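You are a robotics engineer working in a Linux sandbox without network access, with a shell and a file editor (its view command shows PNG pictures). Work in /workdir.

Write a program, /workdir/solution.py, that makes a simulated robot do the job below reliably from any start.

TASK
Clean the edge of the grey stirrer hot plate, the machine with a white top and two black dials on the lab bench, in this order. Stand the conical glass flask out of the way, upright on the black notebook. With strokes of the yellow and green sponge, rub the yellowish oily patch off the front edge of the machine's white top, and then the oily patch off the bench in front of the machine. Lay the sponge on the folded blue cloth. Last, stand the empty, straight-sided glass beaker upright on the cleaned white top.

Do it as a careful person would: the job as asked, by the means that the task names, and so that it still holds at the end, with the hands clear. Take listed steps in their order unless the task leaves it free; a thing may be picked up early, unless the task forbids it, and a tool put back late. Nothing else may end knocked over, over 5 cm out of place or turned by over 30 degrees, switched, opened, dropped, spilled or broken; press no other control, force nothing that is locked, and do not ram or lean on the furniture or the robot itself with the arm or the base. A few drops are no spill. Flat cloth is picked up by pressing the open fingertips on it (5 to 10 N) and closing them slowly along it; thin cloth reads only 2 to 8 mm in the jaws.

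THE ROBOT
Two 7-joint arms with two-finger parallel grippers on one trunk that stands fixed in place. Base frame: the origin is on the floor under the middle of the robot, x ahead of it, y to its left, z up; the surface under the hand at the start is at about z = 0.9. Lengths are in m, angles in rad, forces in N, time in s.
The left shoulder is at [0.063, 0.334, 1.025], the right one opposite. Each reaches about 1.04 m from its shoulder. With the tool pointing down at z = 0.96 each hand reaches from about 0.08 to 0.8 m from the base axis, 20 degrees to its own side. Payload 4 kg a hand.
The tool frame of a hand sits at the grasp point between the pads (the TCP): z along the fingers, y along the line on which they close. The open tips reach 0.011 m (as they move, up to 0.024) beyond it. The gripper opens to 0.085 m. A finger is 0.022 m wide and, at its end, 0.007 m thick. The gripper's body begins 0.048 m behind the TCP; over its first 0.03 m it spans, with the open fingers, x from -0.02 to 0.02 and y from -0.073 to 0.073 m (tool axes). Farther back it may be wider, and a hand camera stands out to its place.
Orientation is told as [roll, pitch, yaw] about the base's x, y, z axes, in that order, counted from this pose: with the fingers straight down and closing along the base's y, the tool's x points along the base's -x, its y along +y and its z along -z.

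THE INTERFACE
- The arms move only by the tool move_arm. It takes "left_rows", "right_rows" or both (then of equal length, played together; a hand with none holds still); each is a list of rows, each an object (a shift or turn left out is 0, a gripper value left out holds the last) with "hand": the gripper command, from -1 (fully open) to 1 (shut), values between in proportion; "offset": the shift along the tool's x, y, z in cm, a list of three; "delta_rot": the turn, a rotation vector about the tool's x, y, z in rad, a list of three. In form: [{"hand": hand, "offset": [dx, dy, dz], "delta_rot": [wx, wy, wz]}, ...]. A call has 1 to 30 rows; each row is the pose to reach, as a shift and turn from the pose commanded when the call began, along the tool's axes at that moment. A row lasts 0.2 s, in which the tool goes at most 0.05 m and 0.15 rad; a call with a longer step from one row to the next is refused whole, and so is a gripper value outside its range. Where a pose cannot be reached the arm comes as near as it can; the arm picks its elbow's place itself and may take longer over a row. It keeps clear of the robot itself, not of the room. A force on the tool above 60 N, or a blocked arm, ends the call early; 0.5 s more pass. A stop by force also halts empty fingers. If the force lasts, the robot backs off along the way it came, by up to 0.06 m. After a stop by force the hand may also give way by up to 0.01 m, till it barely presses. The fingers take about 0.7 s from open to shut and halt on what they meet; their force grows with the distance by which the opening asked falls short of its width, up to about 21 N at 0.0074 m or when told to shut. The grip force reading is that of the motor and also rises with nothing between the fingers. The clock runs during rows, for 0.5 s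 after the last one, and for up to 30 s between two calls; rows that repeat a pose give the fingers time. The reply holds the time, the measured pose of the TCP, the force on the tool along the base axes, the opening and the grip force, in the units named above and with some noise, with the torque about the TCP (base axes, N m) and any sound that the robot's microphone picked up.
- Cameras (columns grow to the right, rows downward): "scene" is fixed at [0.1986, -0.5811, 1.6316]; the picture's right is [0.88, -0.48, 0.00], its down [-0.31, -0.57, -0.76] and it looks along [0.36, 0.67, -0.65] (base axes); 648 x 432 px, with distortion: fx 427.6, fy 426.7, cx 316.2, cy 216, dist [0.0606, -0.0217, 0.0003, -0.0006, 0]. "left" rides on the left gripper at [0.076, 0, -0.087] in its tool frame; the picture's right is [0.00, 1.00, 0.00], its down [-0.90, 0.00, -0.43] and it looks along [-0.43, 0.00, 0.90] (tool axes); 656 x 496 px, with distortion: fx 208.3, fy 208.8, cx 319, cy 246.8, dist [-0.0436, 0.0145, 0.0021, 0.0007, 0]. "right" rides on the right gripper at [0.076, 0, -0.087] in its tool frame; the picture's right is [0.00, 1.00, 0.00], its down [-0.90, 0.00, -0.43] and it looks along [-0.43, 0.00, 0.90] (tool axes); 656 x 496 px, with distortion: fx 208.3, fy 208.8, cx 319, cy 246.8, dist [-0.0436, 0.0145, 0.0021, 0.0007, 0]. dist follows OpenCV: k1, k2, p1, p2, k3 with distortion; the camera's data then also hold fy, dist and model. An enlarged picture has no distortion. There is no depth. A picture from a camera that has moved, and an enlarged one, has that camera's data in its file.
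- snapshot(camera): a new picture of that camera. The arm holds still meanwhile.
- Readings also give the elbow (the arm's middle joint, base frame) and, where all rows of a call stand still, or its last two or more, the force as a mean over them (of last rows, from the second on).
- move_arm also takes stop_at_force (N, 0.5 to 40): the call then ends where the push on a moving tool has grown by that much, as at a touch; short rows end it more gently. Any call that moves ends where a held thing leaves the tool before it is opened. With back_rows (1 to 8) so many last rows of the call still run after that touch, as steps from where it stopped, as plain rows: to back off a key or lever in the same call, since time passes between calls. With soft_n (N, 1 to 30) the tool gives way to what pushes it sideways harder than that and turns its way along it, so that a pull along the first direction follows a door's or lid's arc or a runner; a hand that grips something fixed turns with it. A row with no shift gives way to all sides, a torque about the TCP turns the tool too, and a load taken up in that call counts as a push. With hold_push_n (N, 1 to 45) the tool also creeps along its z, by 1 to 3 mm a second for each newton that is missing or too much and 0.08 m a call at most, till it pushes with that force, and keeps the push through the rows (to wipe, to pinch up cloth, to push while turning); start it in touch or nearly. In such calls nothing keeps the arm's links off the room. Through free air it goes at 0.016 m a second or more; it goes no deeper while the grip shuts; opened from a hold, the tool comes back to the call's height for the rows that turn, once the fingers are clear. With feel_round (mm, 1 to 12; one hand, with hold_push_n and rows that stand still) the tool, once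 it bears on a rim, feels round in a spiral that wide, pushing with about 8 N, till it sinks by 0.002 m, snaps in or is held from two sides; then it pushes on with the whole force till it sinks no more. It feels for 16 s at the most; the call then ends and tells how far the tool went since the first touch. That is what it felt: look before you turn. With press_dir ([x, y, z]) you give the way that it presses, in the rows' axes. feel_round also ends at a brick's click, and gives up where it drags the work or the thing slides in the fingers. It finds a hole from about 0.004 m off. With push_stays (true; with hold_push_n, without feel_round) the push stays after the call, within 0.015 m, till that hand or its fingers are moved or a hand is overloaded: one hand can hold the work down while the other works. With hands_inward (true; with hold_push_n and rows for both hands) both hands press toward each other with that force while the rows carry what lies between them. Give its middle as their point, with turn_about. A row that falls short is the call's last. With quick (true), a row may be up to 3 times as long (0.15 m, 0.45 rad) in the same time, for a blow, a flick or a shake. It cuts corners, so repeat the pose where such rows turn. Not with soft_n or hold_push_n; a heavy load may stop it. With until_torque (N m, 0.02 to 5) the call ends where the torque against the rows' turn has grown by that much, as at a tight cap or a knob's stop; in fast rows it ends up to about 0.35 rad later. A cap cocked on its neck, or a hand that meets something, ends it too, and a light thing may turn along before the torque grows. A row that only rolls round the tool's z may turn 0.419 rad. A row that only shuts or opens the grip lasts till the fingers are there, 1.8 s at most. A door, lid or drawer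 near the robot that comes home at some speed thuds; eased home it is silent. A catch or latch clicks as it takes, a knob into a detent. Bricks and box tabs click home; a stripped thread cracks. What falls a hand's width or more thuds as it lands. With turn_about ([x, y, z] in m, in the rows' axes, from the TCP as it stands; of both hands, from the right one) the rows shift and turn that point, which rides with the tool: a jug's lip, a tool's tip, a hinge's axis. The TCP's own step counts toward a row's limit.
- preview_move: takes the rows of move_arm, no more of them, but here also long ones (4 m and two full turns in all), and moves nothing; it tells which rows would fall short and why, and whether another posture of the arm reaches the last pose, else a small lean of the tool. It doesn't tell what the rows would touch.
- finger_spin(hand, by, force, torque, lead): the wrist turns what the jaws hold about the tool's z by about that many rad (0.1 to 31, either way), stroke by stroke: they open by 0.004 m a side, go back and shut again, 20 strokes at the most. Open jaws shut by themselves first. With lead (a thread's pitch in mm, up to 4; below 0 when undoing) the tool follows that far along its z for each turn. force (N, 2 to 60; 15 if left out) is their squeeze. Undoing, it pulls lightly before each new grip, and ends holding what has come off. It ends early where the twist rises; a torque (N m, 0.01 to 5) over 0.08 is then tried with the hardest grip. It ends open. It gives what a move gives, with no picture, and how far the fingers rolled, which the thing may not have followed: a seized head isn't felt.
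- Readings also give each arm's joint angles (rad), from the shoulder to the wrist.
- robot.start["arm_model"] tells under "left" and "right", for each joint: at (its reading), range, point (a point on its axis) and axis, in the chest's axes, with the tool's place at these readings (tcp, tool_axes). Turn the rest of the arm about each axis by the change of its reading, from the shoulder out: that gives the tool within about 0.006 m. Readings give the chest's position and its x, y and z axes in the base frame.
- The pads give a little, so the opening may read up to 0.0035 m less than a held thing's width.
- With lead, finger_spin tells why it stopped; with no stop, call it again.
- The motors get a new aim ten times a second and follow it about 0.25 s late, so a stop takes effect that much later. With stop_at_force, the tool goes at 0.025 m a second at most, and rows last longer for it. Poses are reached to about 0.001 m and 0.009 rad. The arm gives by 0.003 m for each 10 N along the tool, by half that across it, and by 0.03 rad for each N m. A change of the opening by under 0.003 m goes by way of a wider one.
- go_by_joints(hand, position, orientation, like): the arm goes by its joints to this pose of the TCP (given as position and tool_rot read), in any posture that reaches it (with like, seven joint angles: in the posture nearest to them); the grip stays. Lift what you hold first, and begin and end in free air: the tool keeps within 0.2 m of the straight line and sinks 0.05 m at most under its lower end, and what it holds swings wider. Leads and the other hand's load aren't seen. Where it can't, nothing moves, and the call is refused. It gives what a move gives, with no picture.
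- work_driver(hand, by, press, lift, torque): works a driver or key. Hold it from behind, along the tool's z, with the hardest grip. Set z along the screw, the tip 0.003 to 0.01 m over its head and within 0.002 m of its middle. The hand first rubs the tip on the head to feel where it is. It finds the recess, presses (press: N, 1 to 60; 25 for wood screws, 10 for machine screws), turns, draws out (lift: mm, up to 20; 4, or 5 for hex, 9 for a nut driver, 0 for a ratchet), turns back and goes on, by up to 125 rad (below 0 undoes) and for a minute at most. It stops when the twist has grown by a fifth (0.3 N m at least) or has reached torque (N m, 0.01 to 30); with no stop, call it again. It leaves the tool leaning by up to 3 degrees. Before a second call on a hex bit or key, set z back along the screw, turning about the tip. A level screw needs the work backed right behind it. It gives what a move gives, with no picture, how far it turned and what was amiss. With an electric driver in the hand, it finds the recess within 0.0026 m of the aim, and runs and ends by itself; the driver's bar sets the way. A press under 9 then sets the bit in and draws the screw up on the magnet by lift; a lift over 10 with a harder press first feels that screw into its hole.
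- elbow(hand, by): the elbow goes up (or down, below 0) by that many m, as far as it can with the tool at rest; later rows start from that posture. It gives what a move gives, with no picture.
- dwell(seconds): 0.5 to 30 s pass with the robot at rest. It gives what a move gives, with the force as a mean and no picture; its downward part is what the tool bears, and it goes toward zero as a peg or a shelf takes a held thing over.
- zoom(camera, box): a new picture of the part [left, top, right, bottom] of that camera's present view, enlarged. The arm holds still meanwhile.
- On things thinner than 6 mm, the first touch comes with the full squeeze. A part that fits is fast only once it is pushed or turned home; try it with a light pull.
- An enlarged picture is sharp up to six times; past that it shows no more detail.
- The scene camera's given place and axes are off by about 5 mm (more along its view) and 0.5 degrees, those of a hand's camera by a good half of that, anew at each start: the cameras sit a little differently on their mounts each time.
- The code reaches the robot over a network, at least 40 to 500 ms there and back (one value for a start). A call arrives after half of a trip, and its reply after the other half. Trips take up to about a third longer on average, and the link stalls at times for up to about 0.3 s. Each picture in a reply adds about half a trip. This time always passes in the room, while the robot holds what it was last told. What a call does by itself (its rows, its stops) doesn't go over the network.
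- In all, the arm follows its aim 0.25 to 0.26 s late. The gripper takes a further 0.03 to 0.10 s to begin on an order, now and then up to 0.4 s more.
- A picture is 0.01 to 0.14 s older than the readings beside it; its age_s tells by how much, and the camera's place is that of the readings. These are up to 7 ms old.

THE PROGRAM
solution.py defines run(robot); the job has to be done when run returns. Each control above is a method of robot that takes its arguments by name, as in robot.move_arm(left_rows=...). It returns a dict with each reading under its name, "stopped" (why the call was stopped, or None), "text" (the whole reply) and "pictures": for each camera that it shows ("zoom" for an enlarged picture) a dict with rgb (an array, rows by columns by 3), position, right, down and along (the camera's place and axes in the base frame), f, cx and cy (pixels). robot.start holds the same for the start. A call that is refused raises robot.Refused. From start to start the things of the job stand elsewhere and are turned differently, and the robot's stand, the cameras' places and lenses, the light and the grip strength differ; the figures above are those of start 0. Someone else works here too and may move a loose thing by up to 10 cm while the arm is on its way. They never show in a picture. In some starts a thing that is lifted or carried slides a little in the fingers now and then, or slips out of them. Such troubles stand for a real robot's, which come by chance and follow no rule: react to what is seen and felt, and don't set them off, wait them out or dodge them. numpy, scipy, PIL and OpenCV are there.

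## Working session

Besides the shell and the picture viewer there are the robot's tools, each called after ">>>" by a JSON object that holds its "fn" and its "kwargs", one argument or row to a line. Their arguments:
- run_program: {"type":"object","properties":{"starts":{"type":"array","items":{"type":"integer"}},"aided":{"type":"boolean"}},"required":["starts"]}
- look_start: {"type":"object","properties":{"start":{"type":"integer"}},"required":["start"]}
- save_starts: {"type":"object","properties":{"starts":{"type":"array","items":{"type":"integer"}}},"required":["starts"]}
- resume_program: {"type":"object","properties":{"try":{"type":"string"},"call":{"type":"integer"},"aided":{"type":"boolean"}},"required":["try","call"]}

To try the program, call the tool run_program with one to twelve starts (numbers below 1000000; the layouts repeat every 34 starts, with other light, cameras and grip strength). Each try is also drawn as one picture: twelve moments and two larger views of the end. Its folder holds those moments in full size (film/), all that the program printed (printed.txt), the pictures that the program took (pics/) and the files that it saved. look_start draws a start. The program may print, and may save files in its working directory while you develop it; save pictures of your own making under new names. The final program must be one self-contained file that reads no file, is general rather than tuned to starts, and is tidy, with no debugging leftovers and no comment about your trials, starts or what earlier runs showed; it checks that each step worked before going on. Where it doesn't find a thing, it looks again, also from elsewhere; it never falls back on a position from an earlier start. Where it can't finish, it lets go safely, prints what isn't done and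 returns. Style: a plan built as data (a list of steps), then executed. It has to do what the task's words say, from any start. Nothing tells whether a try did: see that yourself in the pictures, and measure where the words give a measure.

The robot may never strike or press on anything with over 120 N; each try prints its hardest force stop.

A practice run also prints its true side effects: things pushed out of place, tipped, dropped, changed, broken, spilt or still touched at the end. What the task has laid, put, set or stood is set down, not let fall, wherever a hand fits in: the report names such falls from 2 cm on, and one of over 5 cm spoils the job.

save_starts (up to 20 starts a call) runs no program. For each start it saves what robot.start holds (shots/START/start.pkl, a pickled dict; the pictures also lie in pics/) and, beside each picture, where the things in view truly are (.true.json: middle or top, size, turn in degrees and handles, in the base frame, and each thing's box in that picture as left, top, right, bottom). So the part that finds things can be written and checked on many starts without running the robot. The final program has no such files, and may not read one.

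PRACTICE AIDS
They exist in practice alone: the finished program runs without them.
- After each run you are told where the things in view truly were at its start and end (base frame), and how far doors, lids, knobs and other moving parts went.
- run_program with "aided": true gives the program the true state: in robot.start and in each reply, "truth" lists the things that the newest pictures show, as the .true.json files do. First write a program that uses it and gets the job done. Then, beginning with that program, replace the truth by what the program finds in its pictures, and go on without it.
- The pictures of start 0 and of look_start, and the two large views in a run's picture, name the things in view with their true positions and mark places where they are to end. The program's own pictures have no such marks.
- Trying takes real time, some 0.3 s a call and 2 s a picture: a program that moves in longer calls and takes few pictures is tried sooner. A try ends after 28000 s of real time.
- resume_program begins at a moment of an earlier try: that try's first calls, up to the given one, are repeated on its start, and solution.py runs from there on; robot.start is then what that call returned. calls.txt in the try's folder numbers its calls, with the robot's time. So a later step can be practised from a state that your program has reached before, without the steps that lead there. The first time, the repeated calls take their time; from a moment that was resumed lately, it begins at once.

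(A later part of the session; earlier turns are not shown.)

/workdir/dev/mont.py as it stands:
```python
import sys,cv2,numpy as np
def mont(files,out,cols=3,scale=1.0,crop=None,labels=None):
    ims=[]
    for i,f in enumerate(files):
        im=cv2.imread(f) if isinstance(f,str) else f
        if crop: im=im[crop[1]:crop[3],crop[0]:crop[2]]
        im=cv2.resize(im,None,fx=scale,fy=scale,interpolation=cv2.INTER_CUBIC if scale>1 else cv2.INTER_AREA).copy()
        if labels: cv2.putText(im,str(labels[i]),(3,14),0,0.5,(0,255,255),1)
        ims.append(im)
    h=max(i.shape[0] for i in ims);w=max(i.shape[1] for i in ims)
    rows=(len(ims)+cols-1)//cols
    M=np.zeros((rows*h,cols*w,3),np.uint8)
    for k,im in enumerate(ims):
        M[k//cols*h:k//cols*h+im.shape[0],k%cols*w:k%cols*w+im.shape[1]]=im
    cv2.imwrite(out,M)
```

View /workdir/dev/m1.png

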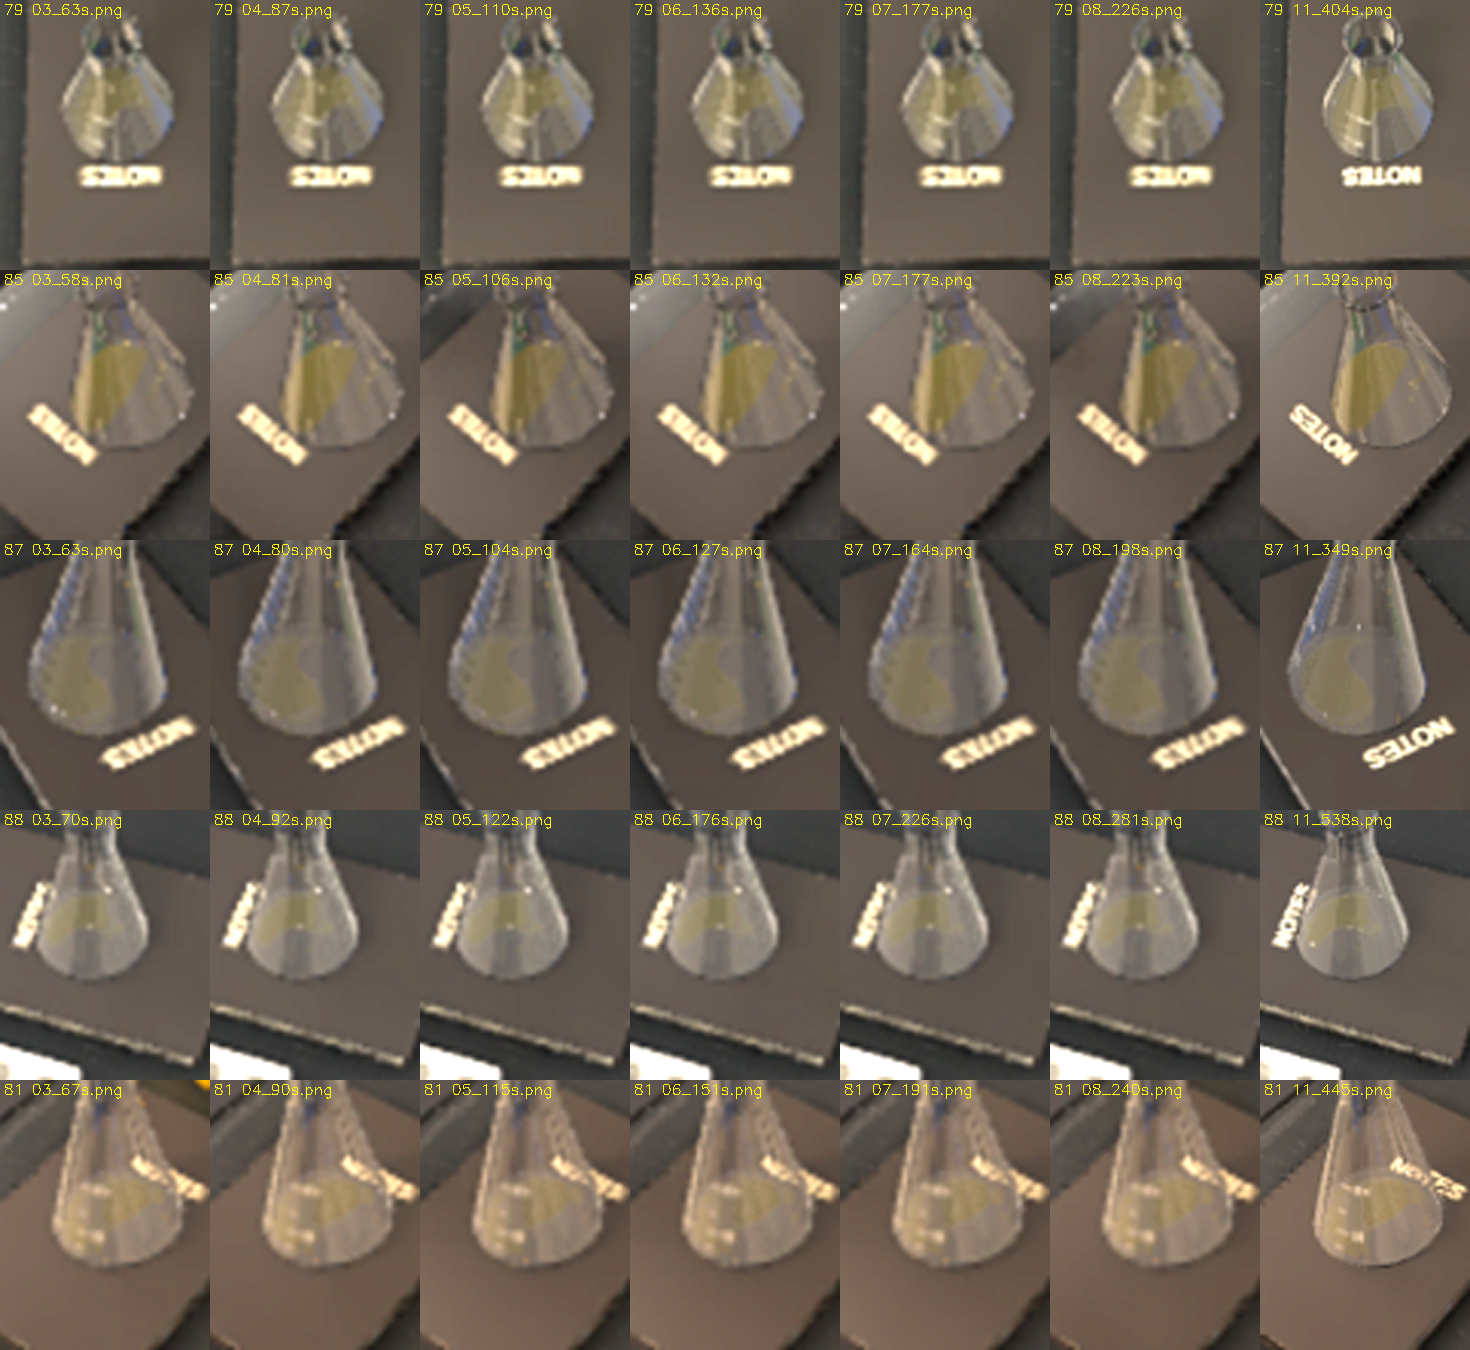

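>>> {"fn": "run_program", "kwargs": {
  "starts": [24,25,26,27,28,29,30,31,32,33]
}}

```text
start 24: the program ran to its end; ended at 386 s after 230 calls; force stops 0; side effects: none; picture: runs/032_start24/film.png
truly, at the start (base frame, m): conical flask middle [0.558, 0.12, 1.072], turned 90.0 degrees; notebook middle [0.418, -0.24, 0.906], turned -90.0 degrees; sponge middle [0.331, -0.059, 0.916]; folded cleaning cloth middle [0.663, -0.108, 0.91], turned 128.0 degrees; lab beaker middle [0.324, 0.222, 0.947], turned -146.0 degrees; plate top [0.578, 0.12, 1.0], turned -90.0 degrees; lab balance side door middle [0.518, 0.289, 1.091], slid to 0.0 (shut 0.0, open 0.108); stirrer plate heat dial middle [0.421, 0.165, 0.95], turned to 270.0 degrees (shut 270.0, open 0.0); stirrer plate stir dial middle [0.421, 0.075, 0.95], turned to 0.0 degrees (shut 0.0, open 180.0); lab balance tare button middle [0.373, 0.328, 0.951], slid to -0.0 (shut 0.0, open 0.002); stirrer plate middle [0.563, 0.12, 0.95], turned -90.0 degrees; balance pan middle [0.518, 0.39, 0.993], turned 90.0 degrees; stirring rod middle [0.268, -0.3, 0.903], turned -87.0 degrees; lab balance middle [0.493, 0.39, 1.055], turned -90.0 degrees; measuring cylinder middle [0.618, -0.27, 1.025], turned -90.0 degrees
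truly, at the end (base frame, m): conical flask middle [0.412, -0.239, 0.985], turned 61.0 degrees; notebook middle [0.418, -0.24, 0.906], turned -90.0 degrees; sponge middle [0.647, -0.11, 0.936]; folded cleaning cloth middle [0.663, -0.108, 0.91], turned 128.0 degrees; lab beaker middle [0.58, 0.122, 1.047], turned -169.0 degrees; plate top [0.578, 0.12, 1.0], turned -90.0 degrees; lab balance side door middle [0.518, 0.289, 1.091], slid to 0.0 (shut 0.0, open 0.108); lab balance tare button middle [0.373, 0.328, 0.951], slid to -0.0 (shut 0.0, open 0.002); balance pan middle [0.518, 0.39, 0.993], turned 90.0 degrees; lab balance middle [0.493, 0.39, 1.055], turned -90.0 degrees; measuring cylinder middle [0.618, -0.27, 1.025], turned -90.0 degrees; stirrer plate heat dial middle [0.421, 0.165, 0.95], turned to 270.0 degrees (shut 270.0, open 0.0); stirring rod middle [0.268, -0.3, 0.903], turned -87.0 degrees; stirrer plate stir dial middle [0.421, 0.075, 0.95], turned to 0.0 degrees (shut 0.0, open 180.0); test tube middle [0.817, -0.221, 1.299], turned 158.0 degrees; test tube middle [0.817, -0.251, 1.299], turned 158.0 degrees
truly, parts that move: lab balance side door slides from 0 (shut) to 108 (open) mm: 0 at the start, 0 to 0 on the way, 0 at the end; stirrer plate heat dial turns from 270 (shut) to 0 (open) degrees: 270 at the start, 270 to 270 on the way, 270 at the end; stirrer plate stir dial turns from 0 (shut) to 180 (open) degrees: 0 at the start, 0 to 0 on the way, 0 at the end; lab balance tare button slides from 0 (shut) to 2 (open) mm: -0 at the start, -0 to -0 on the way, -0 at the end; right lab bench gas tap turns from 0 (shut) to 88 (open) degrees: 0 at the start, 0 to 0 on the way, 0 at the end; top lab bench drawer slides from 0 (shut) to 525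 (open) mm: 0 at the start, 0 to 0 on the way, 0 at the end; socket switch turns from -7 (shut) to 7 (open) degrees: -7 at the start, -7 to -7 on the way, -7 at the end; second socket switch turns from -7 (shut) to 7 (open) degrees: 7 at the start, 7 to 7 on the way, 7 at the end
All steps are done.

start 25: the program ran to its end; ended at 402 s after 197 calls; force stops 0; side effects: none; picture: runs/032_start25/film.png
truly, at the start (base frame, m): conical flask middle [0.608, 0.12, 1.072], turned 90.0 degrees; notebook middle [0.47, -0.26, 0.906], turned 90.0 degrees; sponge middle [0.411, -0.05, 0.916]; folded cleaning cloth middle [0.69, -0.11, 0.91], turned 90.0 degrees; lab beaker middle [0.34, 0.296, 0.947], turned 90.0 degrees; plate top [0.628, 0.12, 1.0], turned -90.0 degrees; lab balance side door middle [0.568, 0.289, 1.091], slid to 0.0 (shut 0.0, open 0.108); stirrer plate heat dial middle [0.471, 0.165, 0.95], turned to 270.0 degrees (shut 270.0, open 0.0); stirrer plate stir dial middle [0.471, 0.075, 0.95], turned to 0.0 degrees (shut 0.0, open 180.0); lab balance tare button middle [0.423, 0.328, 0.951], slid to -0.0 (shut 0.0, open 0.002); stirring rod middle [0.318, -0.3, 0.903], turned -87.0 degrees; balance pan middle [0.568, 0.39, 0.993], turned 90.0 degrees; stirrer plate middle [0.613, 0.12, 0.95], turned -90.0 degrees; lab balance middle [0.543, 0.39, 1.055], turned -90.0 degrees; measuring cylinder middle [0.668, -0.27, 1.025], turned -90.0 degrees
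truly, at the end (base frame, m): conical flask middle [0.471, -0.253, 0.985], turned 61.0 degrees; notebook middle [0.47, -0.26, 0.906], turned 90.0 degrees; sponge middle [0.682, -0.11, 0.936]; folded cleaning cloth middle [0.69, -0.11, 0.91], turned 90.0 degrees; lab beaker middle [0.622, 0.118, 1.047], turned 25.0 degrees; plate top [0.628, 0.12, 1.0], turned -90.0 degrees; lab balance side door middle [0.568, 0.289, 1.091], slid to 0.0 (shut 0.0, open 0.108); lab balance tare button middle [0.423, 0.328, 0.951], slid to -0.0 (shut 0.0, open 0.002); balance pan middle [0.568, 0.39, 0.993], turned 90.0 degrees; stirring rod middle [0.318, -0.3, 0.903], turned -87.0 degrees; lab balance middle [0.543, 0.39, 1.055], turned -90.0 degrees; stirrer plate heat dial middle [0.471, 0.165, 0.95], turned to 270.0 degrees (shut 270.0, open 0.0); measuring cylinder middle [0.668, -0.27, 1.025], turned -90.0 degrees; stirrer plate stir dial middle [0.471, 0.075, 0.95], turned to 0.0 degrees (shut 0.0, open 180.0)
truly, parts that move: lab balance side door slides from 0 (shut) to 108 (open) mm: 0 at the start, 0 to 0 on the way, 0 at the end; stirrer plate heat dial turns from 270 (shut) to 0 (open) degrees: 270 at the start, 270 to 270 on the way, 270 at the end; stirrer plate stir dial turns from 0 (shut) to 180 (open) degrees: 0 at the start, 0 to 0 on the way, 0 at the end; lab balance tare button slides from 0 (shut) to 2 (open) mm: -0 at the start, -0 to -0 on the way, -0 at the end; right lab bench gas tap turns from 0 (shut) to 88 (open) degrees: 0 at the start, 0 to 0 on the way, 0 at the end; top lab bench drawer slides from 0 (shut) to 525 (open) mm: 0 at the start, 0 to 0 on the way, 0 at the end; second lab bench drawer slides from 0 (shut) to 525 (open) mm: 0 at the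 start, 0 to 0 on the way, 0 at the end; socket switch turns from -7 (shut) to 7 (open) degrees: -7 at the start, -7 to -7 on the way, -7 at the end
All steps are done.

start 26: the program ran to its end; ended at 597 s after 275 calls; force stops 0; side effects: none; picture: runs/032_start26/film.png
truly, at the start (base frame, m): conical flask middle [0.608, 0.07, 1.072], turned 90.0 degrees; notebook middle [0.47, -0.31, 0.906], turned 90.0 degrees; sponge middle [0.378, -0.112, 0.916]; folded cleaning cloth middle [0.69, -0.16, 0.91], turned 90.0 degrees; lab beaker middle [0.371, 0.163, 0.947], turned 108.0 degrees; lab balance side door middle [0.568, 0.239, 1.091], slid to 0.0 (shut 0.0, open 0.108); stirrer plate heat dial middle [0.471, 0.115, 0.95], turned to 270.0 degrees (shut 270.0, open 0.0); lab balance tare button middle [0.423, 0.278, 0.951], slid to -0.0 (shut 0.0, open 0.002); stirrer plate stir dial middle [0.471, 0.025, 0.95], turned to 0.0 degrees (shut 0.0, open 180.0); balance pan middle [0.568, 0.34, 0.993], turned 90.0 degrees; stirring rod middle [0.318, -0.35, 0.903], turned -87.0 degrees; stirrer plate middle [0.612, 0.07, 0.95], turned -90.0 degrees; lab balance middle [0.543, 0.34, 1.055], turned -90.0 degrees; measuring cylinder middle [0.668, -0.32, 1.025], turned -90.0 degrees
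truly, at the end (base frame, m): conical flask middle [0.471, -0.307, 0.985], turned 57.0 degrees; notebook middle [0.47, -0.31, 0.906], turned 90.0 degrees; sponge middle [0.674, -0.16, 0.936]; folded cleaning cloth middle [0.69, -0.16, 0.91], turned 90.0 degrees; lab beaker middle [0.627, 0.068, 1.047], turned 110.0 degrees; plate top [0.628, 0.07, 1.0], turned -90.0 degrees; lab balance side door middle [0.568, 0.239, 1.091], slid to 0.0 (shut 0.0, open 0.108); lab balance tare button middle [0.423, 0.278, 0.951], slid to -0.0 (shut 0.0, open 0.002); balance pan middle [0.568, 0.34, 0.993], turned 90.0 degrees; lab balance middle [0.543, 0.34, 1.055], turned -90.0 degrees; stirring rod middle [0.318, -0.35, 0.903], turned -87.0 degrees; stirrer plate stir dial middle [0.471, 0.025, 0.95], turned to 0.0 degrees (shut 0.0, open 180.0); measuring cylinder middle [0.668, -0.32, 1.025], turned -90.0 degrees; stirrer plate heat dial middle [0.471, 0.115, 0.95], turned to 270.0 degrees (shut 270.0, open 0.0)
truly, parts that move: lab balance side door slides from 0 (shut) to 108 (open) mm: 0 at the start, 0 to 0 on the way, 0 at the end; stirrer plate heat dial turns from 270 (shut) to 0 (open) degrees: 270 at the start, 270 to 270 on the way, 270 at the end; lab balance tare button slides from 0 (shut) to 2 (open) mm: -0 at the start, -0 to -0 on the way, -0 at the end; stirrer plate stir dial turns from 0 (shut) to 180 (open) degrees: 0 at the start, 0 to 0 on the way, 0 at the end; right lab bench gas tap turns from 0 (shut) to 88 (open) degrees: 0 at the start, 0 to 0 on the way, 0 at the end; top lab bench drawer slides from 0 (shut) to 525 (open) mm: 0 at the start, 0 to 0 on the way, 0 at the end; second lab bench drawer slides from 0 (shut) to 525 (open) mm: 0 at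 the start, 0 to 0 on the way, 0 at the end; socket switch turns from -7 (shut) to 7 (open) degrees: -7 at the start, -7 to -7 on the way, -7 at the end
All steps are done.

start 27: the program ran to its end; ended at 395 s after 214 calls; force stops 0; side effects: none; picture: runs/032_start27/film.png
truly, at the start (base frame, m): conical flask middle [0.608, 0.07, 1.072], turned 90.0 degrees; notebook middle [0.47, -0.31, 0.906], turned 90.0 degrees; sponge middle [0.469, -0.093, 0.916]; folded cleaning cloth middle [0.716, -0.172, 0.91], turned -100.0 degrees; lab beaker middle [0.34, 0.246, 0.947], turned 90.0 degrees; plate top [0.628, 0.07, 1.0], turned -90.0 degrees; lab balance side door middle [0.568, 0.239, 1.091], slid to 0.0 (shut 0.0, open 0.108); stirrer plate heat dial middle [0.471, 0.115, 0.95], turned to 270.0 degrees (shut 270.0, open 0.0); lab balance tare button middle [0.423, 0.278, 0.951], slid to -0.0 (shut 0.0, open 0.002); stirrer plate stir dial middle [0.471, 0.025, 0.95], turned to 0.0 degrees (shut 0.0, open 180.0); balance pan middle [0.568, 0.34, 0.993], turned 90.0 degrees; stirrer plate middle [0.612, 0.07, 0.95], turned -90.0 degrees; lab balance middle [0.543, 0.34, 1.055], turned -90.0 degrees; stirring rod middle [0.318, -0.35, 0.903], turned -87.0 degrees; measuring cylinder middle [0.668, -0.32, 1.025], turned -90.0 degrees
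truly, at the end (base frame, m): conical flask middle [0.475, -0.302, 0.985], turned 55.0 degrees; notebook middle [0.47, -0.31, 0.906], turned 90.0 degrees; sponge middle [0.71, -0.168, 0.936]; folded cleaning cloth middle [0.716, -0.172, 0.91], turned -100.0 degrees; lab beaker middle [0.623, 0.067, 1.047], turned 105.0 degrees; plate top [0.628, 0.07, 1.0], turned -90.0 degrees; lab balance side door middle [0.568, 0.239, 1.091], slid to 0.0 (shut 0.0, open 0.108); lab balance tare button middle [0.423, 0.278, 0.951], slid to -0.0 (shut 0.0, open 0.002); balance pan middle [0.568, 0.34, 0.993], turned 90.0 degrees; lab balance middle [0.543, 0.34, 1.055], turned -90.0 degrees; stirring rod middle [0.318, -0.35, 0.903], turned -87.0 degrees; stirrer plate stir dial middle [0.471, 0.025, 0.95], turned to 0.0 degrees (shut 0.0, open 180.0); measuring cylinder middle [0.668, -0.32, 1.025], turned -90.0 degrees; stirrer plate heat dial middle [0.471, 0.115, 0.95], turned to 270.0 degrees (shut 270.0, open 0.0)
truly, parts that move: lab balance side door slides from 0 (shut) to 108 (open) mm: 0 at the start, 0 to 0 on the way, 0 at the end; stirrer plate heat dial turns from 270 (shut) to 0 (open) degrees: 270 at the start, 270 to 270 on the way, 270 at the end; lab balance tare button slides from 0 (shut) to 2 (open) mm: -0 at the start, -0 to -0 on the way, -0 at the end; stirrer plate stir dial turns from 0 (shut) to 180 (open) degrees: 0 at the start, 0 to 0 on the way, 0 at the end; right lab bench gas tap turns from 0 (shut) to 88 (open) degrees: 0 at the start, 0 to 0 on the way, 0 at the end; top lab bench drawer slides from 0 (shut) to 525 (open) mm: 0 at the start, 0 to 0 on the way, 0 at the end; second lab bench drawer slides from 0 (shut) to 525 (open) mm: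 0 at the start, 0 to 0 on the way, 0 at the end; socket switch turns from -7 (shut) to 7 (open) degrees: -7 at the start, -7 to -7 on the way, -7 at the end
All steps are done.

start 28: the program ran to its end; ended at 389 s after 224 calls; force stops 0; side effects: none; picture: runs/032_start28/film.png
truly, at the start (base frame, m): conical flask middle [0.613, 0.177, 1.072], turned 144.0 degrees; notebook middle [0.473, -0.222, 0.906], turned 0.0 degrees; sponge middle [0.483, -0.007, 0.916]; folded cleaning cloth middle [0.778, -0.061, 0.911], turned 168.0 degrees; lab beaker middle [0.34, 0.346, 0.947], turned 90.0 degrees; plate top [0.628, 0.17, 1.0], turned -90.0 degrees; lab balance side door middle [0.568, 0.339, 1.091], slid to 0.0 (shut 0.0, open 0.108); stirrer plate stir dial middle [0.471, 0.125, 0.95], turned to 0.0 degrees (shut 0.0, open 180.0); stirrer plate heat dial middle [0.471, 0.215, 0.95], turned to 270.0 degrees (shut 270.0, open 0.0); stirring rod middle [0.318, -0.25, 0.903], turned -87.0 degrees; lab balance tare button middle [0.423, 0.378, 0.951], slid to -0.0 (shut 0.0, open 0.002); measuring cylinder middle [0.668, -0.22, 1.025], turned -90.0 degrees; stirrer plate middle [0.612, 0.17, 0.95], turned -90.0 degrees; balance pan middle [0.568, 0.44, 0.993], turned 90.0 degrees; lab balance middle [0.543, 0.44, 1.055], turned -90.0 degrees
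truly, at the end (base frame, m): conical flask middle [0.478, -0.217, 0.985], turned 117.0 degrees; notebook middle [0.473, -0.222, 0.906], turned 0.0 degrees; sponge middle [0.775, -0.061, 0.942]; folded cleaning cloth middle [0.781, -0.061, 0.914], turned 168.0 degrees; lab beaker middle [0.617, 0.174, 1.047], turned 31.0 degrees; plate top [0.628, 0.17, 1.0], turned -90.0 degrees; lab balance side door middle [0.568, 0.339, 1.091], slid to 0.0 (shut 0.0, open 0.108); lab balance tare button middle [0.423, 0.378, 0.951], slid to -0.0 (shut 0.0, open 0.002); stirrer plate heat dial middle [0.471, 0.215, 0.95], turned to 270.0 degrees (shut 270.0, open 0.0); stirring rod middle [0.318, -0.25, 0.903], turned -87.0 degrees; balance pan middle [0.568, 0.44, 0.993], turned 90.0 degrees; lab balance middle [0.543, 0.44, 1.055], turned -90.0 degrees; measuring cylinder middle [0.668, -0.22, 1.025], turned -90.0 degrees; stirrer plate stir dial middle [0.471, 0.125, 0.95], turned to 0.0 degrees (shut 0.0, open 180.0); test tube rack middle [0.478, -0.44, 0.937], turned -90.0 degrees
truly, parts that move: lab balance side door slides from 0 (shut) to 108 (open) mm: 0 at the start, 0 to 0 on the way, 0 at the end; stirrer plate stir dial turns from 0 (shut) to 180 (open) degrees: 0 at the start, 0 to 0 on the way, 0 at the end; stirrer plate heat dial turns from 270 (shut) to 0 (open) degrees: 270 at the start, 270 to 270 on the way, 270 at the end; lab balance tare button slides from 0 (shut) to 2 (open) mm: -0 at the start, -0 to -0 on the way, -0 at the end; right lab bench gas tap turns from 0 (shut) to 88 (open) degrees: 0 at the start, 0 to 0 on the way, 0 at the end; top lab bench drawer slides from 0 (shut) to 525 (open) mm: 0 at the start, 0 to 0 on the way, 0 at the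 end; second lab bench drawer slides from 0 (shut) to 525 (open) mm: 0 at the start, 0 to 0 on the way, 0 at the end; socket switch turns from -7 (shut) to 7 (open) degrees: -7 at the start, -7 to -7 on the way, -7 at the end
All steps are done.

start 29: the program ran to its end; ended at 372 s after 232 calls; force stops 0; side effects: none; picture: runs/032_start29/film.png
truly, at the start (base frame, m): conical flask middle [0.669, 0.126, 1.072], turned -57.0 degrees; notebook middle [0.5, -0.283, 0.906], turned -89.0 degrees; sponge middle [0.504, -0.085, 0.916]; folded cleaning cloth middle [0.74, -0.11, 0.91], turned 90.0 degrees; lab beaker middle [0.39, 0.296, 0.947], turned 90.0 degrees; plate top [0.678, 0.12, 1.0], turned -90.0 degrees; stirrer plate heat dial middle [0.521, 0.165, 0.95], turned to 270.0 degrees (shut 270.0, open 0.0); stirrer plate stir dial middle [0.521, 0.075, 0.95], turned to 0.0 degrees (shut 0.0, open 180.0); lab balance side door middle [0.618, 0.289, 1.091], slid to 0.0 (shut 0.0, open 0.108); stirring rod middle [0.368, -0.3, 0.903], turned -87.0 degrees; lab balance tare button middle [0.473, 0.328, 0.951], slid to -0.0 (shut 0.0, open 0.002); stirrer plate middle [0.663, 0.12, 0.95], turned -90.0 degrees; balance pan middle [0.618, 0.39, 0.993], turned 90.0 degrees; lab balance middle [0.593, 0.39, 1.055], turned -90.0 degrees; measuring cylinder middle [0.718, -0.27, 1.025], turned -90.0 degrees
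truly, at the end (base frame, m): conical flask middle [0.496, -0.285, 0.985], turned -98.0 degrees; notebook middle [0.5, -0.283, 0.906], turned -89.0 degrees; sponge middle [0.726, -0.11, 0.936]; folded cleaning cloth middle [0.74, -0.11, 0.91], turned 90.0 degrees; lab beaker middle [0.681, 0.12, 1.047], turned 107.0 degrees; plate top [0.678, 0.12, 1.0], turned -90.0 degrees; lab balance tare button middle [0.473, 0.328, 0.951], slid to -0.0 (shut 0.0, open 0.002); lab balance side door middle [0.618, 0.289, 1.091], slid to 0.0 (shut 0.0, open 0.108); stirring rod middle [0.368, -0.3, 0.903], turned -87.0 degrees; balance pan middle [0.618, 0.39, 0.993], turned 90.0 degrees; stirrer plate heat dial middle [0.521, 0.165, 0.95], turned to 270.0 degrees (shut 270.0, open 0.0); lab balance middle [0.593, 0.39, 1.055], turned -90.0 degrees; measuring cylinder middle [0.718, -0.27, 1.025], turned -90.0 degrees
truly, parts that move: stirrer plate heat dial turns from 270 (shut) to 0 (open) degrees: 270 at the start, 270 to 270 on the way, 270 at the end; stirrer plate stir dial turns from 0 (shut) to 180 (open) degrees: 0 at the start, 0 to 0 on the way, 0 at the end; lab balance side door slides from 0 (shut) to 108 (open) mm: 0 at the start, 0 to 0 on the way, 0 at the end; lab balance tare button slides from 0 (shut) to 2 (open) mm: -0 at the start, -0 to -0 on the way, -0 at the end; right lab bench gas tap turns from 0 (shut) to 88 (open) degrees: 0 at the start, 0 to 0 on the way, 0 at the end; top lab bench drawer slides from 0 (shut) to 525 (open) mm: 0 at the start, 0 to 0 on the way, 0 at the end; second lab bench drawer slides from 0 (shut) to 525 (open) mm: 0 at the start, 0 to 0 on the way, 0 at the end; socket switch turns from -7 (shut) to 7 (open) degrees: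 -7 at the start, -7 to -7 on the way, -7 at the end
All steps are done.

start 30: the program ran to its end; ended at 364 s after 231 calls; force stops 0; side effects: none; picture: runs/032_start30/film.png
truly, at the start (base frame, m): conical flask middle [0.603, 0.186, 1.072], turned -54.0 degrees; notebook middle [0.47, -0.21, 0.906], turned 90.0 degrees; sponge middle [0.347, -0.032, 0.916]; folded cleaning cloth middle [0.69, -0.06, 0.91], turned 90.0 degrees; lab beaker middle [0.4, 0.273, 0.947], turned -163.0 degrees; plate top [0.628, 0.17, 1.0], turned -90.0 degrees; stirrer plate heat dial middle [0.471, 0.215, 0.95], turned to 270.0 degrees (shut 270.0, open 0.0); stirrer plate stir dial middle [0.471, 0.125, 0.95], turned to 0.0 degrees (shut 0.0, open 180.0); lab balance side door middle [0.568, 0.339, 1.091], slid to 0.0 (shut 0.0, open 0.108); stirring rod middle [0.318, -0.25, 0.903], turned -87.0 degrees; lab balance tare button middle [0.423, 0.378, 0.951], slid to -0.0 (shut 0.0, open 0.002); measuring cylinder middle [0.668, -0.22, 1.025], turned -90.0 degrees; stirrer plate middle [0.613, 0.17, 0.95], turned -90.0 degrees; balance pan middle [0.568, 0.44, 0.993], turned 90.0 degrees; lab balance middle [0.543, 0.44, 1.055], turned -90.0 degrees
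truly, at the end (base frame, m): conical flask middle [0.47, -0.207, 0.985], turned -80.0 degrees; notebook middle [0.47, -0.21, 0.906], turned 90.0 degrees; sponge middle [0.676, -0.061, 0.936]; folded cleaning cloth middle [0.69, -0.06, 0.91], turned 90.0 degrees; lab beaker middle [0.631, 0.169, 1.047], turned 163.0 degrees; plate top [0.628, 0.17, 1.0], turned -90.0 degrees; lab balance side door middle [0.568, 0.339, 1.091], slid to 0.0 (shut 0.0, open 0.108); lab balance tare button middle [0.423, 0.378, 0.951], slid to -0.0 (shut 0.0, open 0.002); stirrer plate heat dial middle [0.471, 0.215, 0.95], turned to 270.0 degrees (shut 270.0, open 0.0); stirring rod middle [0.318, -0.25, 0.903], turned -87.0 degrees; balance pan middle [0.568, 0.44, 0.993], turned 90.0 degrees; lab balance middle [0.543, 0.44, 1.055], turned -90.0 degrees; measuring cylinder middle [0.668, -0.22, 1.025], turned -90.0 degrees; stirrer plate stir dial middle [0.471, 0.125, 0.95], turned to 0.0 degrees (shut 0.0, open 180.0); test tube rack middle [0.478, -0.44, 0.937], turned -90.0 degrees
truly, parts that move: stirrer plate heat dial turns from 270 (shut) to 0 (open) degrees: 270 at the start, 270 to 270 on the way, 270 at the end; stirrer plate stir dial turns from 0 (shut) to 180 (open) degrees: 0 at the start, 0 to 0 on the way, 0 at the end; lab balance side door slides from 0 (shut) to 108 (open) mm: 0 at the start, 0 to 0 on the way, 0 at the end; lab balance tare button slides from 0 (shut) to 2 (open) mm: -0 at the start, -0 to -0 on the way, -0 at the end; right lab bench gas tap turns from 0 (shut) to 88 (open) degrees: 0 at the start, 0 to 0 on the way, 0 at the end; top lab bench drawer slides from 0 (shut) to 525 (open) mm: 0 at the start, 0 to 0 on the way, 0 at the end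; second lab bench drawer slides from 0 (shut) to 525 (open) mm: 0 at the start, 0 to 0 on the way, 0 at the end; socket switch turns from -7 (shut) to 7 (open) degrees: -7 at the start, -7 to -7 on the way, -7 at the end
All steps are done.

start 31: the program ran to its end; ended at 368 s after 225 calls; force stops 0; side effects: none; picture: runs/032_start31/film.png
truly, at the start (base frame, m): conical flask middle [0.648, 0.085, 1.072], turned -64.0 degrees; notebook middle [0.52, -0.31, 0.906], turned 90.0 degrees; sponge middle [0.436, -0.105, 0.916]; folded cleaning cloth middle [0.807, -0.161, 0.911], turned -106.0 degrees; lab beaker middle [0.39, 0.246, 0.947], turned 90.0 degrees; plate top [0.678, 0.07, 1.0], turned -90.0 degrees; stirrer plate heat dial middle [0.521, 0.115, 0.95], turned to 270.0 degrees (shut 270.0, open 0.0); lab balance side door middle [0.618, 0.239, 1.091], slid to 0.0 (shut 0.0, open 0.108); stirrer plate stir dial middle [0.521, 0.025, 0.95], turned to 0.0 degrees (shut 0.0, open 180.0); lab balance tare button middle [0.473, 0.278, 0.951], slid to -0.0 (shut 0.0, open 0.002); stirring rod middle [0.368, -0.35, 0.903], turned -87.0 degrees; stirrer plate middle [0.663, 0.07, 0.95], turned -90.0 degrees; balance pan middle [0.618, 0.34, 0.993], turned 90.0 degrees; lab balance middle [0.593, 0.34, 1.055], turned -90.0 degrees
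truly, at the end (base frame, m): conical flask middle [0.523, -0.306, 0.985], turned -97.0 degrees; notebook middle [0.52, -0.31, 0.906], turned 90.0 degrees; sponge middle [0.797, -0.162, 0.936]; folded cleaning cloth middle [0.807, -0.161, 0.911], turned -106.0 degrees; lab beaker middle [0.677, 0.069, 1.047], turned 110.0 degrees; plate top [0.678, 0.07, 1.0], turned -90.0 degrees; lab balance tare button middle [0.473, 0.278, 0.951], slid to -0.0 (shut 0.0, open 0.002); lab balance side door middle [0.618, 0.239, 1.091], slid to 0.0 (shut 0.0, open 0.108); stirring rod middle [0.368, -0.35, 0.903], turned -87.0 degrees; balance pan middle [0.618, 0.34, 0.993], turned 90.0 degrees; stirrer plate stir dial middle [0.521, 0.025, 0.95], turned to 0.0 degrees (shut 0.0, open 180.0); lab balance middle [0.593, 0.34, 1.055], turned -90.0 degrees; stirrer plate heat dial middle [0.521, 0.115, 0.95], turned to 270.0 degrees (shut 270.0, open 0.0)
truly, parts that move: stirrer plate heat dial turns from 270 (shut) to 0 (open) degrees: 270 at the start, 270 to 270 on the way, 270 at the end; lab balance side door slides from 0 (shut) to 108 (open) mm: 0 at the start, 0 to 0 on the way, 0 at the end; stirrer plate stir dial turns from 0 (shut) to 180 (open) degrees: 0 at the start, 0 to 0 on the way, 0 at the end; lab balance tare button slides from 0 (shut) to 2 (open) mm: -0 at the start, -0 to -0 on the way, -0 at the end; right lab bench gas tap turns from 0 (shut) to 88 (open) degrees: 0 at the start, 0 to 0 on the way, 0 at the end; second socket switch turns from -7 (shut) to 7 (open) degrees: 7 at the start, 7 to 7 on the way, 7 at the end; top lab bench drawer slides from 0 (shut) to 525 (open) mm: 0 at the start, 0 to 0 on the way, 0 at the end; second lab bench drawer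 slides from 0 (shut) to 525 (open) mm: 0 at the start, 0 to 0 on the way, 0 at the end
All steps are done.

start 32: the program ran to its end; ended at 385 s after 214 calls; force stops 0; side effects: none; picture: runs/032_start32/film.png
truly, at the start (base frame, m): conical flask middle [0.557, 0.14, 1.072], turned 143.0 degrees; notebook middle [0.42, -0.26, 0.906], turned 90.0 degrees; sponge middle [0.481, -0.076, 0.916]; folded cleaning cloth middle [0.64, -0.11, 0.91], turned 90.0 degrees; lab beaker middle [0.332, 0.221, 0.947], turned 44.0 degrees; plate top [0.578, 0.12, 1.0], turned -90.0 degrees; lab balance side door middle [0.518, 0.289, 1.091], slid to 0.0 (shut 0.0, open 0.108); stirrer plate heat dial middle [0.421, 0.165, 0.95], turned to 270.0 degrees (shut 270.0, open 0.0); lab balance tare button middle [0.373, 0.328, 0.951], slid to -0.0 (shut 0.0, open 0.002); stirrer plate stir dial middle [0.421, 0.075, 0.95], turned to 0.0 degrees (shut 0.0, open 180.0); balance pan middle [0.518, 0.39, 0.993], turned 90.0 degrees; stirrer plate middle [0.563, 0.12, 0.95], turned -90.0 degrees; lab balance middle [0.493, 0.39, 1.055], turned -90.0 degrees; measuring cylinder middle [0.618, -0.27, 1.025], turned -90.0 degrees; stirring rod middle [0.268, -0.3, 0.903], turned -87.0 degrees
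truly, at the end (base frame, m): conical flask middle [0.423, -0.258, 0.985], turned 112.0 degrees; notebook middle [0.42, -0.26, 0.906], turned 90.0 degrees; sponge middle [0.627, -0.111, 0.936]; folded cleaning cloth middle [0.64, -0.11, 0.91], turned 90.0 degrees; lab beaker middle [0.584, 0.117, 1.047], turned 15.0 degrees; plate top [0.578, 0.12, 1.0], turned -90.0 degrees; lab balance side door middle [0.518, 0.289, 1.091], slid to 0.0 (shut 0.0, open 0.108); lab balance tare button middle [0.373, 0.328, 0.951], slid to -0.0 (shut 0.0, open 0.002); balance pan middle [0.518, 0.39, 0.993], turned 90.0 degrees; lab balance middle [0.493, 0.39, 1.055], turned -90.0 degrees; measuring cylinder middle [0.618, -0.27, 1.025], turned -90.0 degrees; stirrer plate heat dial middle [0.421, 0.165, 0.95], turned to 270.0 degrees (shut 270.0, open 0.0); stirring rod middle [0.268, -0.3, 0.903], turned -87.0 degrees; stirrer plate stir dial middle [0.421, 0.075, 0.95], turned to 0.0 degrees (shut 0.0, open 180.0); test tube middle [0.817, -0.221, 1.299], turned 158.0 degrees; test tube middle [0.817, -0.251, 1.299], turned 158.0 degrees
truly, parts that move: lab balance side door slides from 0 (shut) to 108 (open) mm: 0 at the start, 0 to 0 on the way, 0 at the end; stirrer plate heat dial turns from 270 (shut) to 0 (open) degrees: 270 at the start, 270 to 270 on the way, 270 at the end; lab balance tare button slides from 0 (shut) to 2 (open) mm: -0 at the start, -0 to -0 on the way, -0 at the end; stirrer plate stir dial turns from 0 (shut) to 180 (open) degrees: 0 at the start, 0 to 0 on the way, 0 at the end; right lab bench gas tap turns from 0 (shut) to 88 (open) degrees: 0 at the start, 0 to 0 on the way, 0 at the end; top lab bench drawer slides from 0 (shut) to 525 (open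) mm: 0 at the start, 0 to 0 on the way, 0 at the end; socket switch turns from -7 (shut) to 7 (open) degrees: -7 at the start, -7 to -7 on the way, -7 at the end; second socket switch turns from -7 (shut) to 7 (open) degrees: 7 at the start, 7 to 7 on the way, 7 at the end
All steps are done.

start 33: the program ran to its end; ended at 325 s after 203 calls; force stops 0; side effects: none; picture: runs/032_start33/film.png
truly, at the start (base frame, m): conical flask middle [0.594, 0.132, 1.072], turned -123.0 degrees; notebook middle [0.47, -0.26, 0.906], turned 90.0 degrees; sponge middle [0.347, -0.044, 0.916]; folded cleaning cloth middle [0.69, -0.11, 0.91], turned 90.0 degrees; lab beaker middle [0.34, 0.296, 0.947], turned 90.0 degrees; plate top [0.628, 0.12, 1.0], turned -90.0 degrees; stirrer plate heat dial middle [0.471, 0.165, 0.95], turned to 270.0 degrees (shut 270.0, open 0.0); lab balance side door middle [0.568, 0.289, 1.091], slid to 0.0 (shut 0.0, open 0.108); stirrer plate stir dial middle [0.471, 0.075, 0.95], turned to 0.0 degrees (shut 0.0, open 180.0); lab balance tare button middle [0.423, 0.328, 0.951], slid to -0.0 (shut 0.0, open 0.002); stirring rod middle [0.318, -0.3, 0.903], turned -87.0 degrees; stirrer plate middle [0.613, 0.12, 0.95], turned -90.0 degrees; balance pan middle [0.568, 0.39, 0.993], turned 90.0 degrees; measuring cylinder middle [0.668, -0.27, 1.025], turned -90.0 degrees; lab balance middle [0.543, 0.39, 1.055], turned -90.0 degrees
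truly, at the end (base frame, m): conical flask middle [0.472, -0.253, 0.985], turned -154.0 degrees; notebook middle [0.47, -0.26, 0.906], turned 90.0 degrees; sponge middle [0.678, -0.104, 0.936]; folded cleaning cloth middle [0.69, -0.11, 0.91], turned 90.0 degrees; lab beaker middle [0.625, 0.12, 1.047], turned 115.0 degrees; plate top [0.628, 0.12, 1.0], turned -90.0 degrees; lab balance side door middle [0.568, 0.289, 1.091], slid to 0.0 (shut 0.0, open 0.108); lab balance tare button middle [0.423, 0.328, 0.951], slid to -0.0 (shut 0.0, open 0.002); balance pan middle [0.568, 0.39, 0.993], turned 90.0 degrees; stirring rod middle [0.318, -0.3, 0.903], turned -87.0 degrees; lab balance middle [0.543, 0.39, 1.055], turned -90.0 degrees; stirrer plate heat dial middle [0.471, 0.165, 0.95], turned to 270.0 degrees (shut 270.0, open 0.0); measuring cylinder middle [0.668, -0.27, 1.025], turned -90.0 degrees; stirrer plate stir dial middle [0.471, 0.075, 0.95], turned to 0.0 degrees (shut 0.0, open 180.0)
truly, parts that move: stirrer plate heat dial turns from 270 (shut) to 0 (open) degrees: 270 at the start, 270 to 270 on the way, 270 at the end; lab balance side door slides from 0 (shut) to 108 (open) mm: 0 at the start, 0 to 0 on the way, 0 at the end; stirrer plate stir dial turns from 0 (shut) to 180 (open) degrees: 0 at the start, 0 to 0 on the way, 0 at the end; lab balance tare button slides from 0 (shut) to 2 (open) mm: -0 at the start, -0 to -0 on the way, -0 at the end; right lab bench gas tap turns from 0 (shut) to 88 (open) degrees: 0 at the start, 0 to 0 on the way, 0 at the end; top lab bench drawer slides from 0 (shut) to 525 (open) mm: 0 at the start, 0 to 0 on the way, 0 at the end; second lab bench drawer slides from 0 (shut) to 525 (open) mm: 0 at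 the start, 0 to 0 on the way, 0 at the end; socket switch turns from -7 (shut) to 7 (open) degrees: -7 at the start, -7 to -7 on the way, -7 at the end
All steps are done.
```

```bash
cd /workdir/dev; python3 chk.py 032; cp m1.png m2.png; python3 - <<'EOF'
import cv2,glob
from mont import mont
ims=[];L=[]
for s in range(24,34):
    f=sorted(glob.glob(f'../runs/032_start{s}/film/*.png'))[-1]
    ims.append(cv2.resize(cv2.imread(f),(486,324),interpolation=cv2.INTER_AREA)); L.append(f'start {s} end')
mont(ims,'m1.png',cols=3,labels=L)
EOF
cd ..; cmp solution.py dev/src.py && cmp solution.py runs/032_start24/solution.py && cmp solution.py runs/031_start79/solution.py && echo same file; grep -n "^import\|^from" solution.py; grep -n -i "open(\|truth\|debug\|imwrite\|pickle\|sleep\|trial\|start [0-9]" solution.py
```

```text
same file
8:from collections import namedtuple
9:from itertools import product
11:import cv2
12:import numpy as np
13:from scipy.signal import fftconvolve
14:from scipy.spatial.transform import Rotation
```

View /workdir/dev/m2.png

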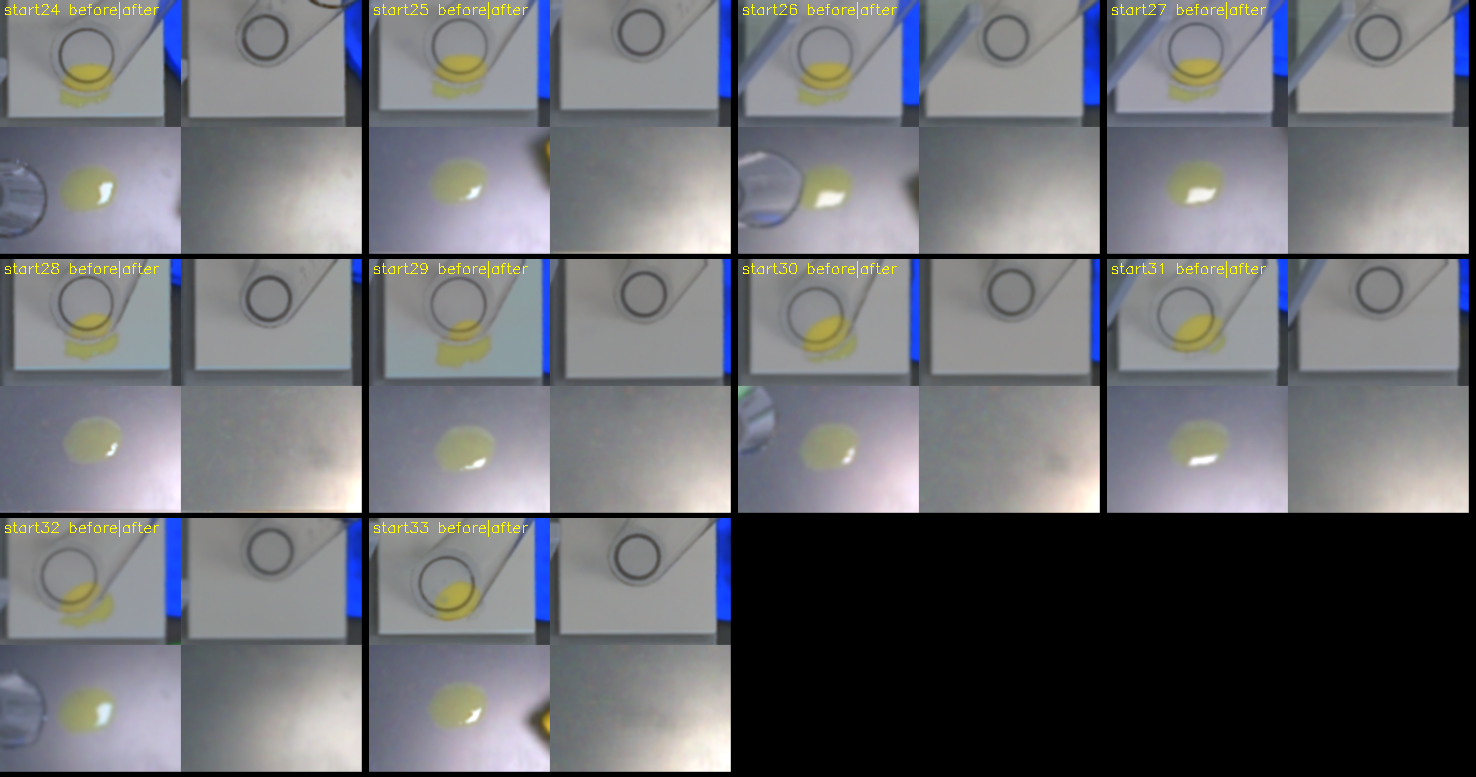

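View /workdir/dev/m1.png

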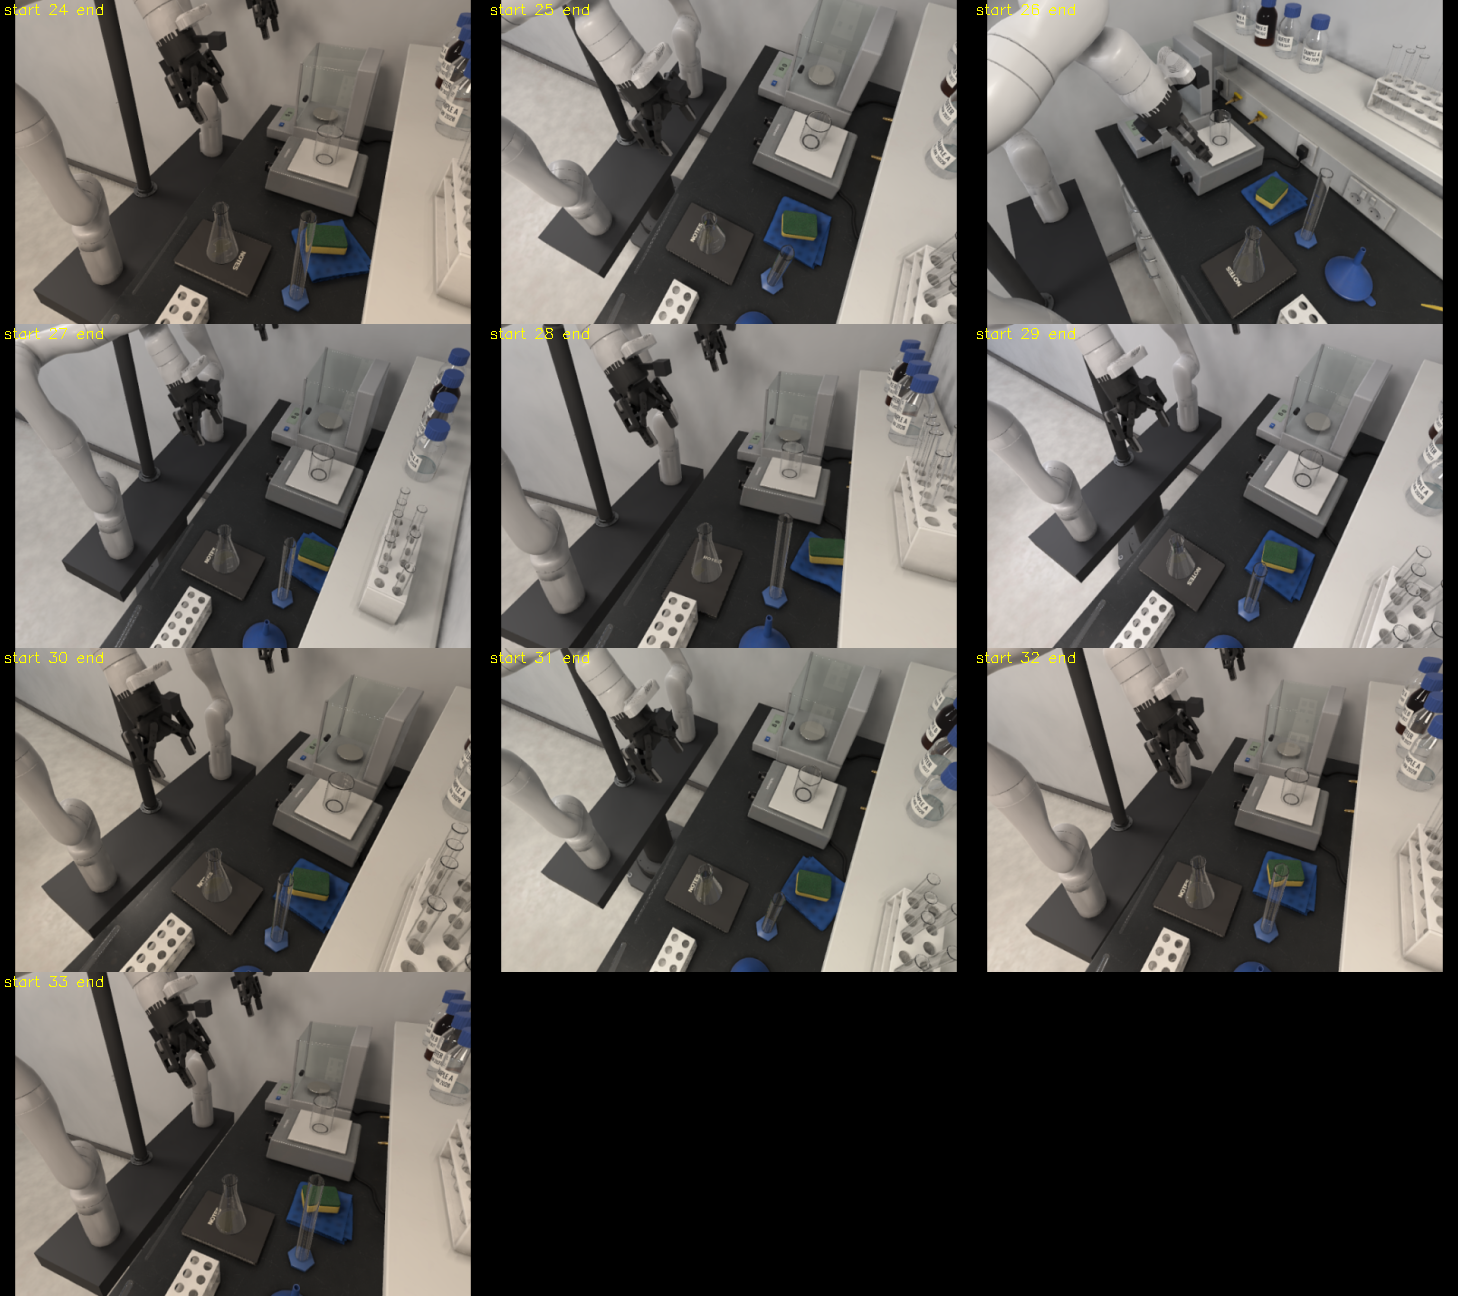

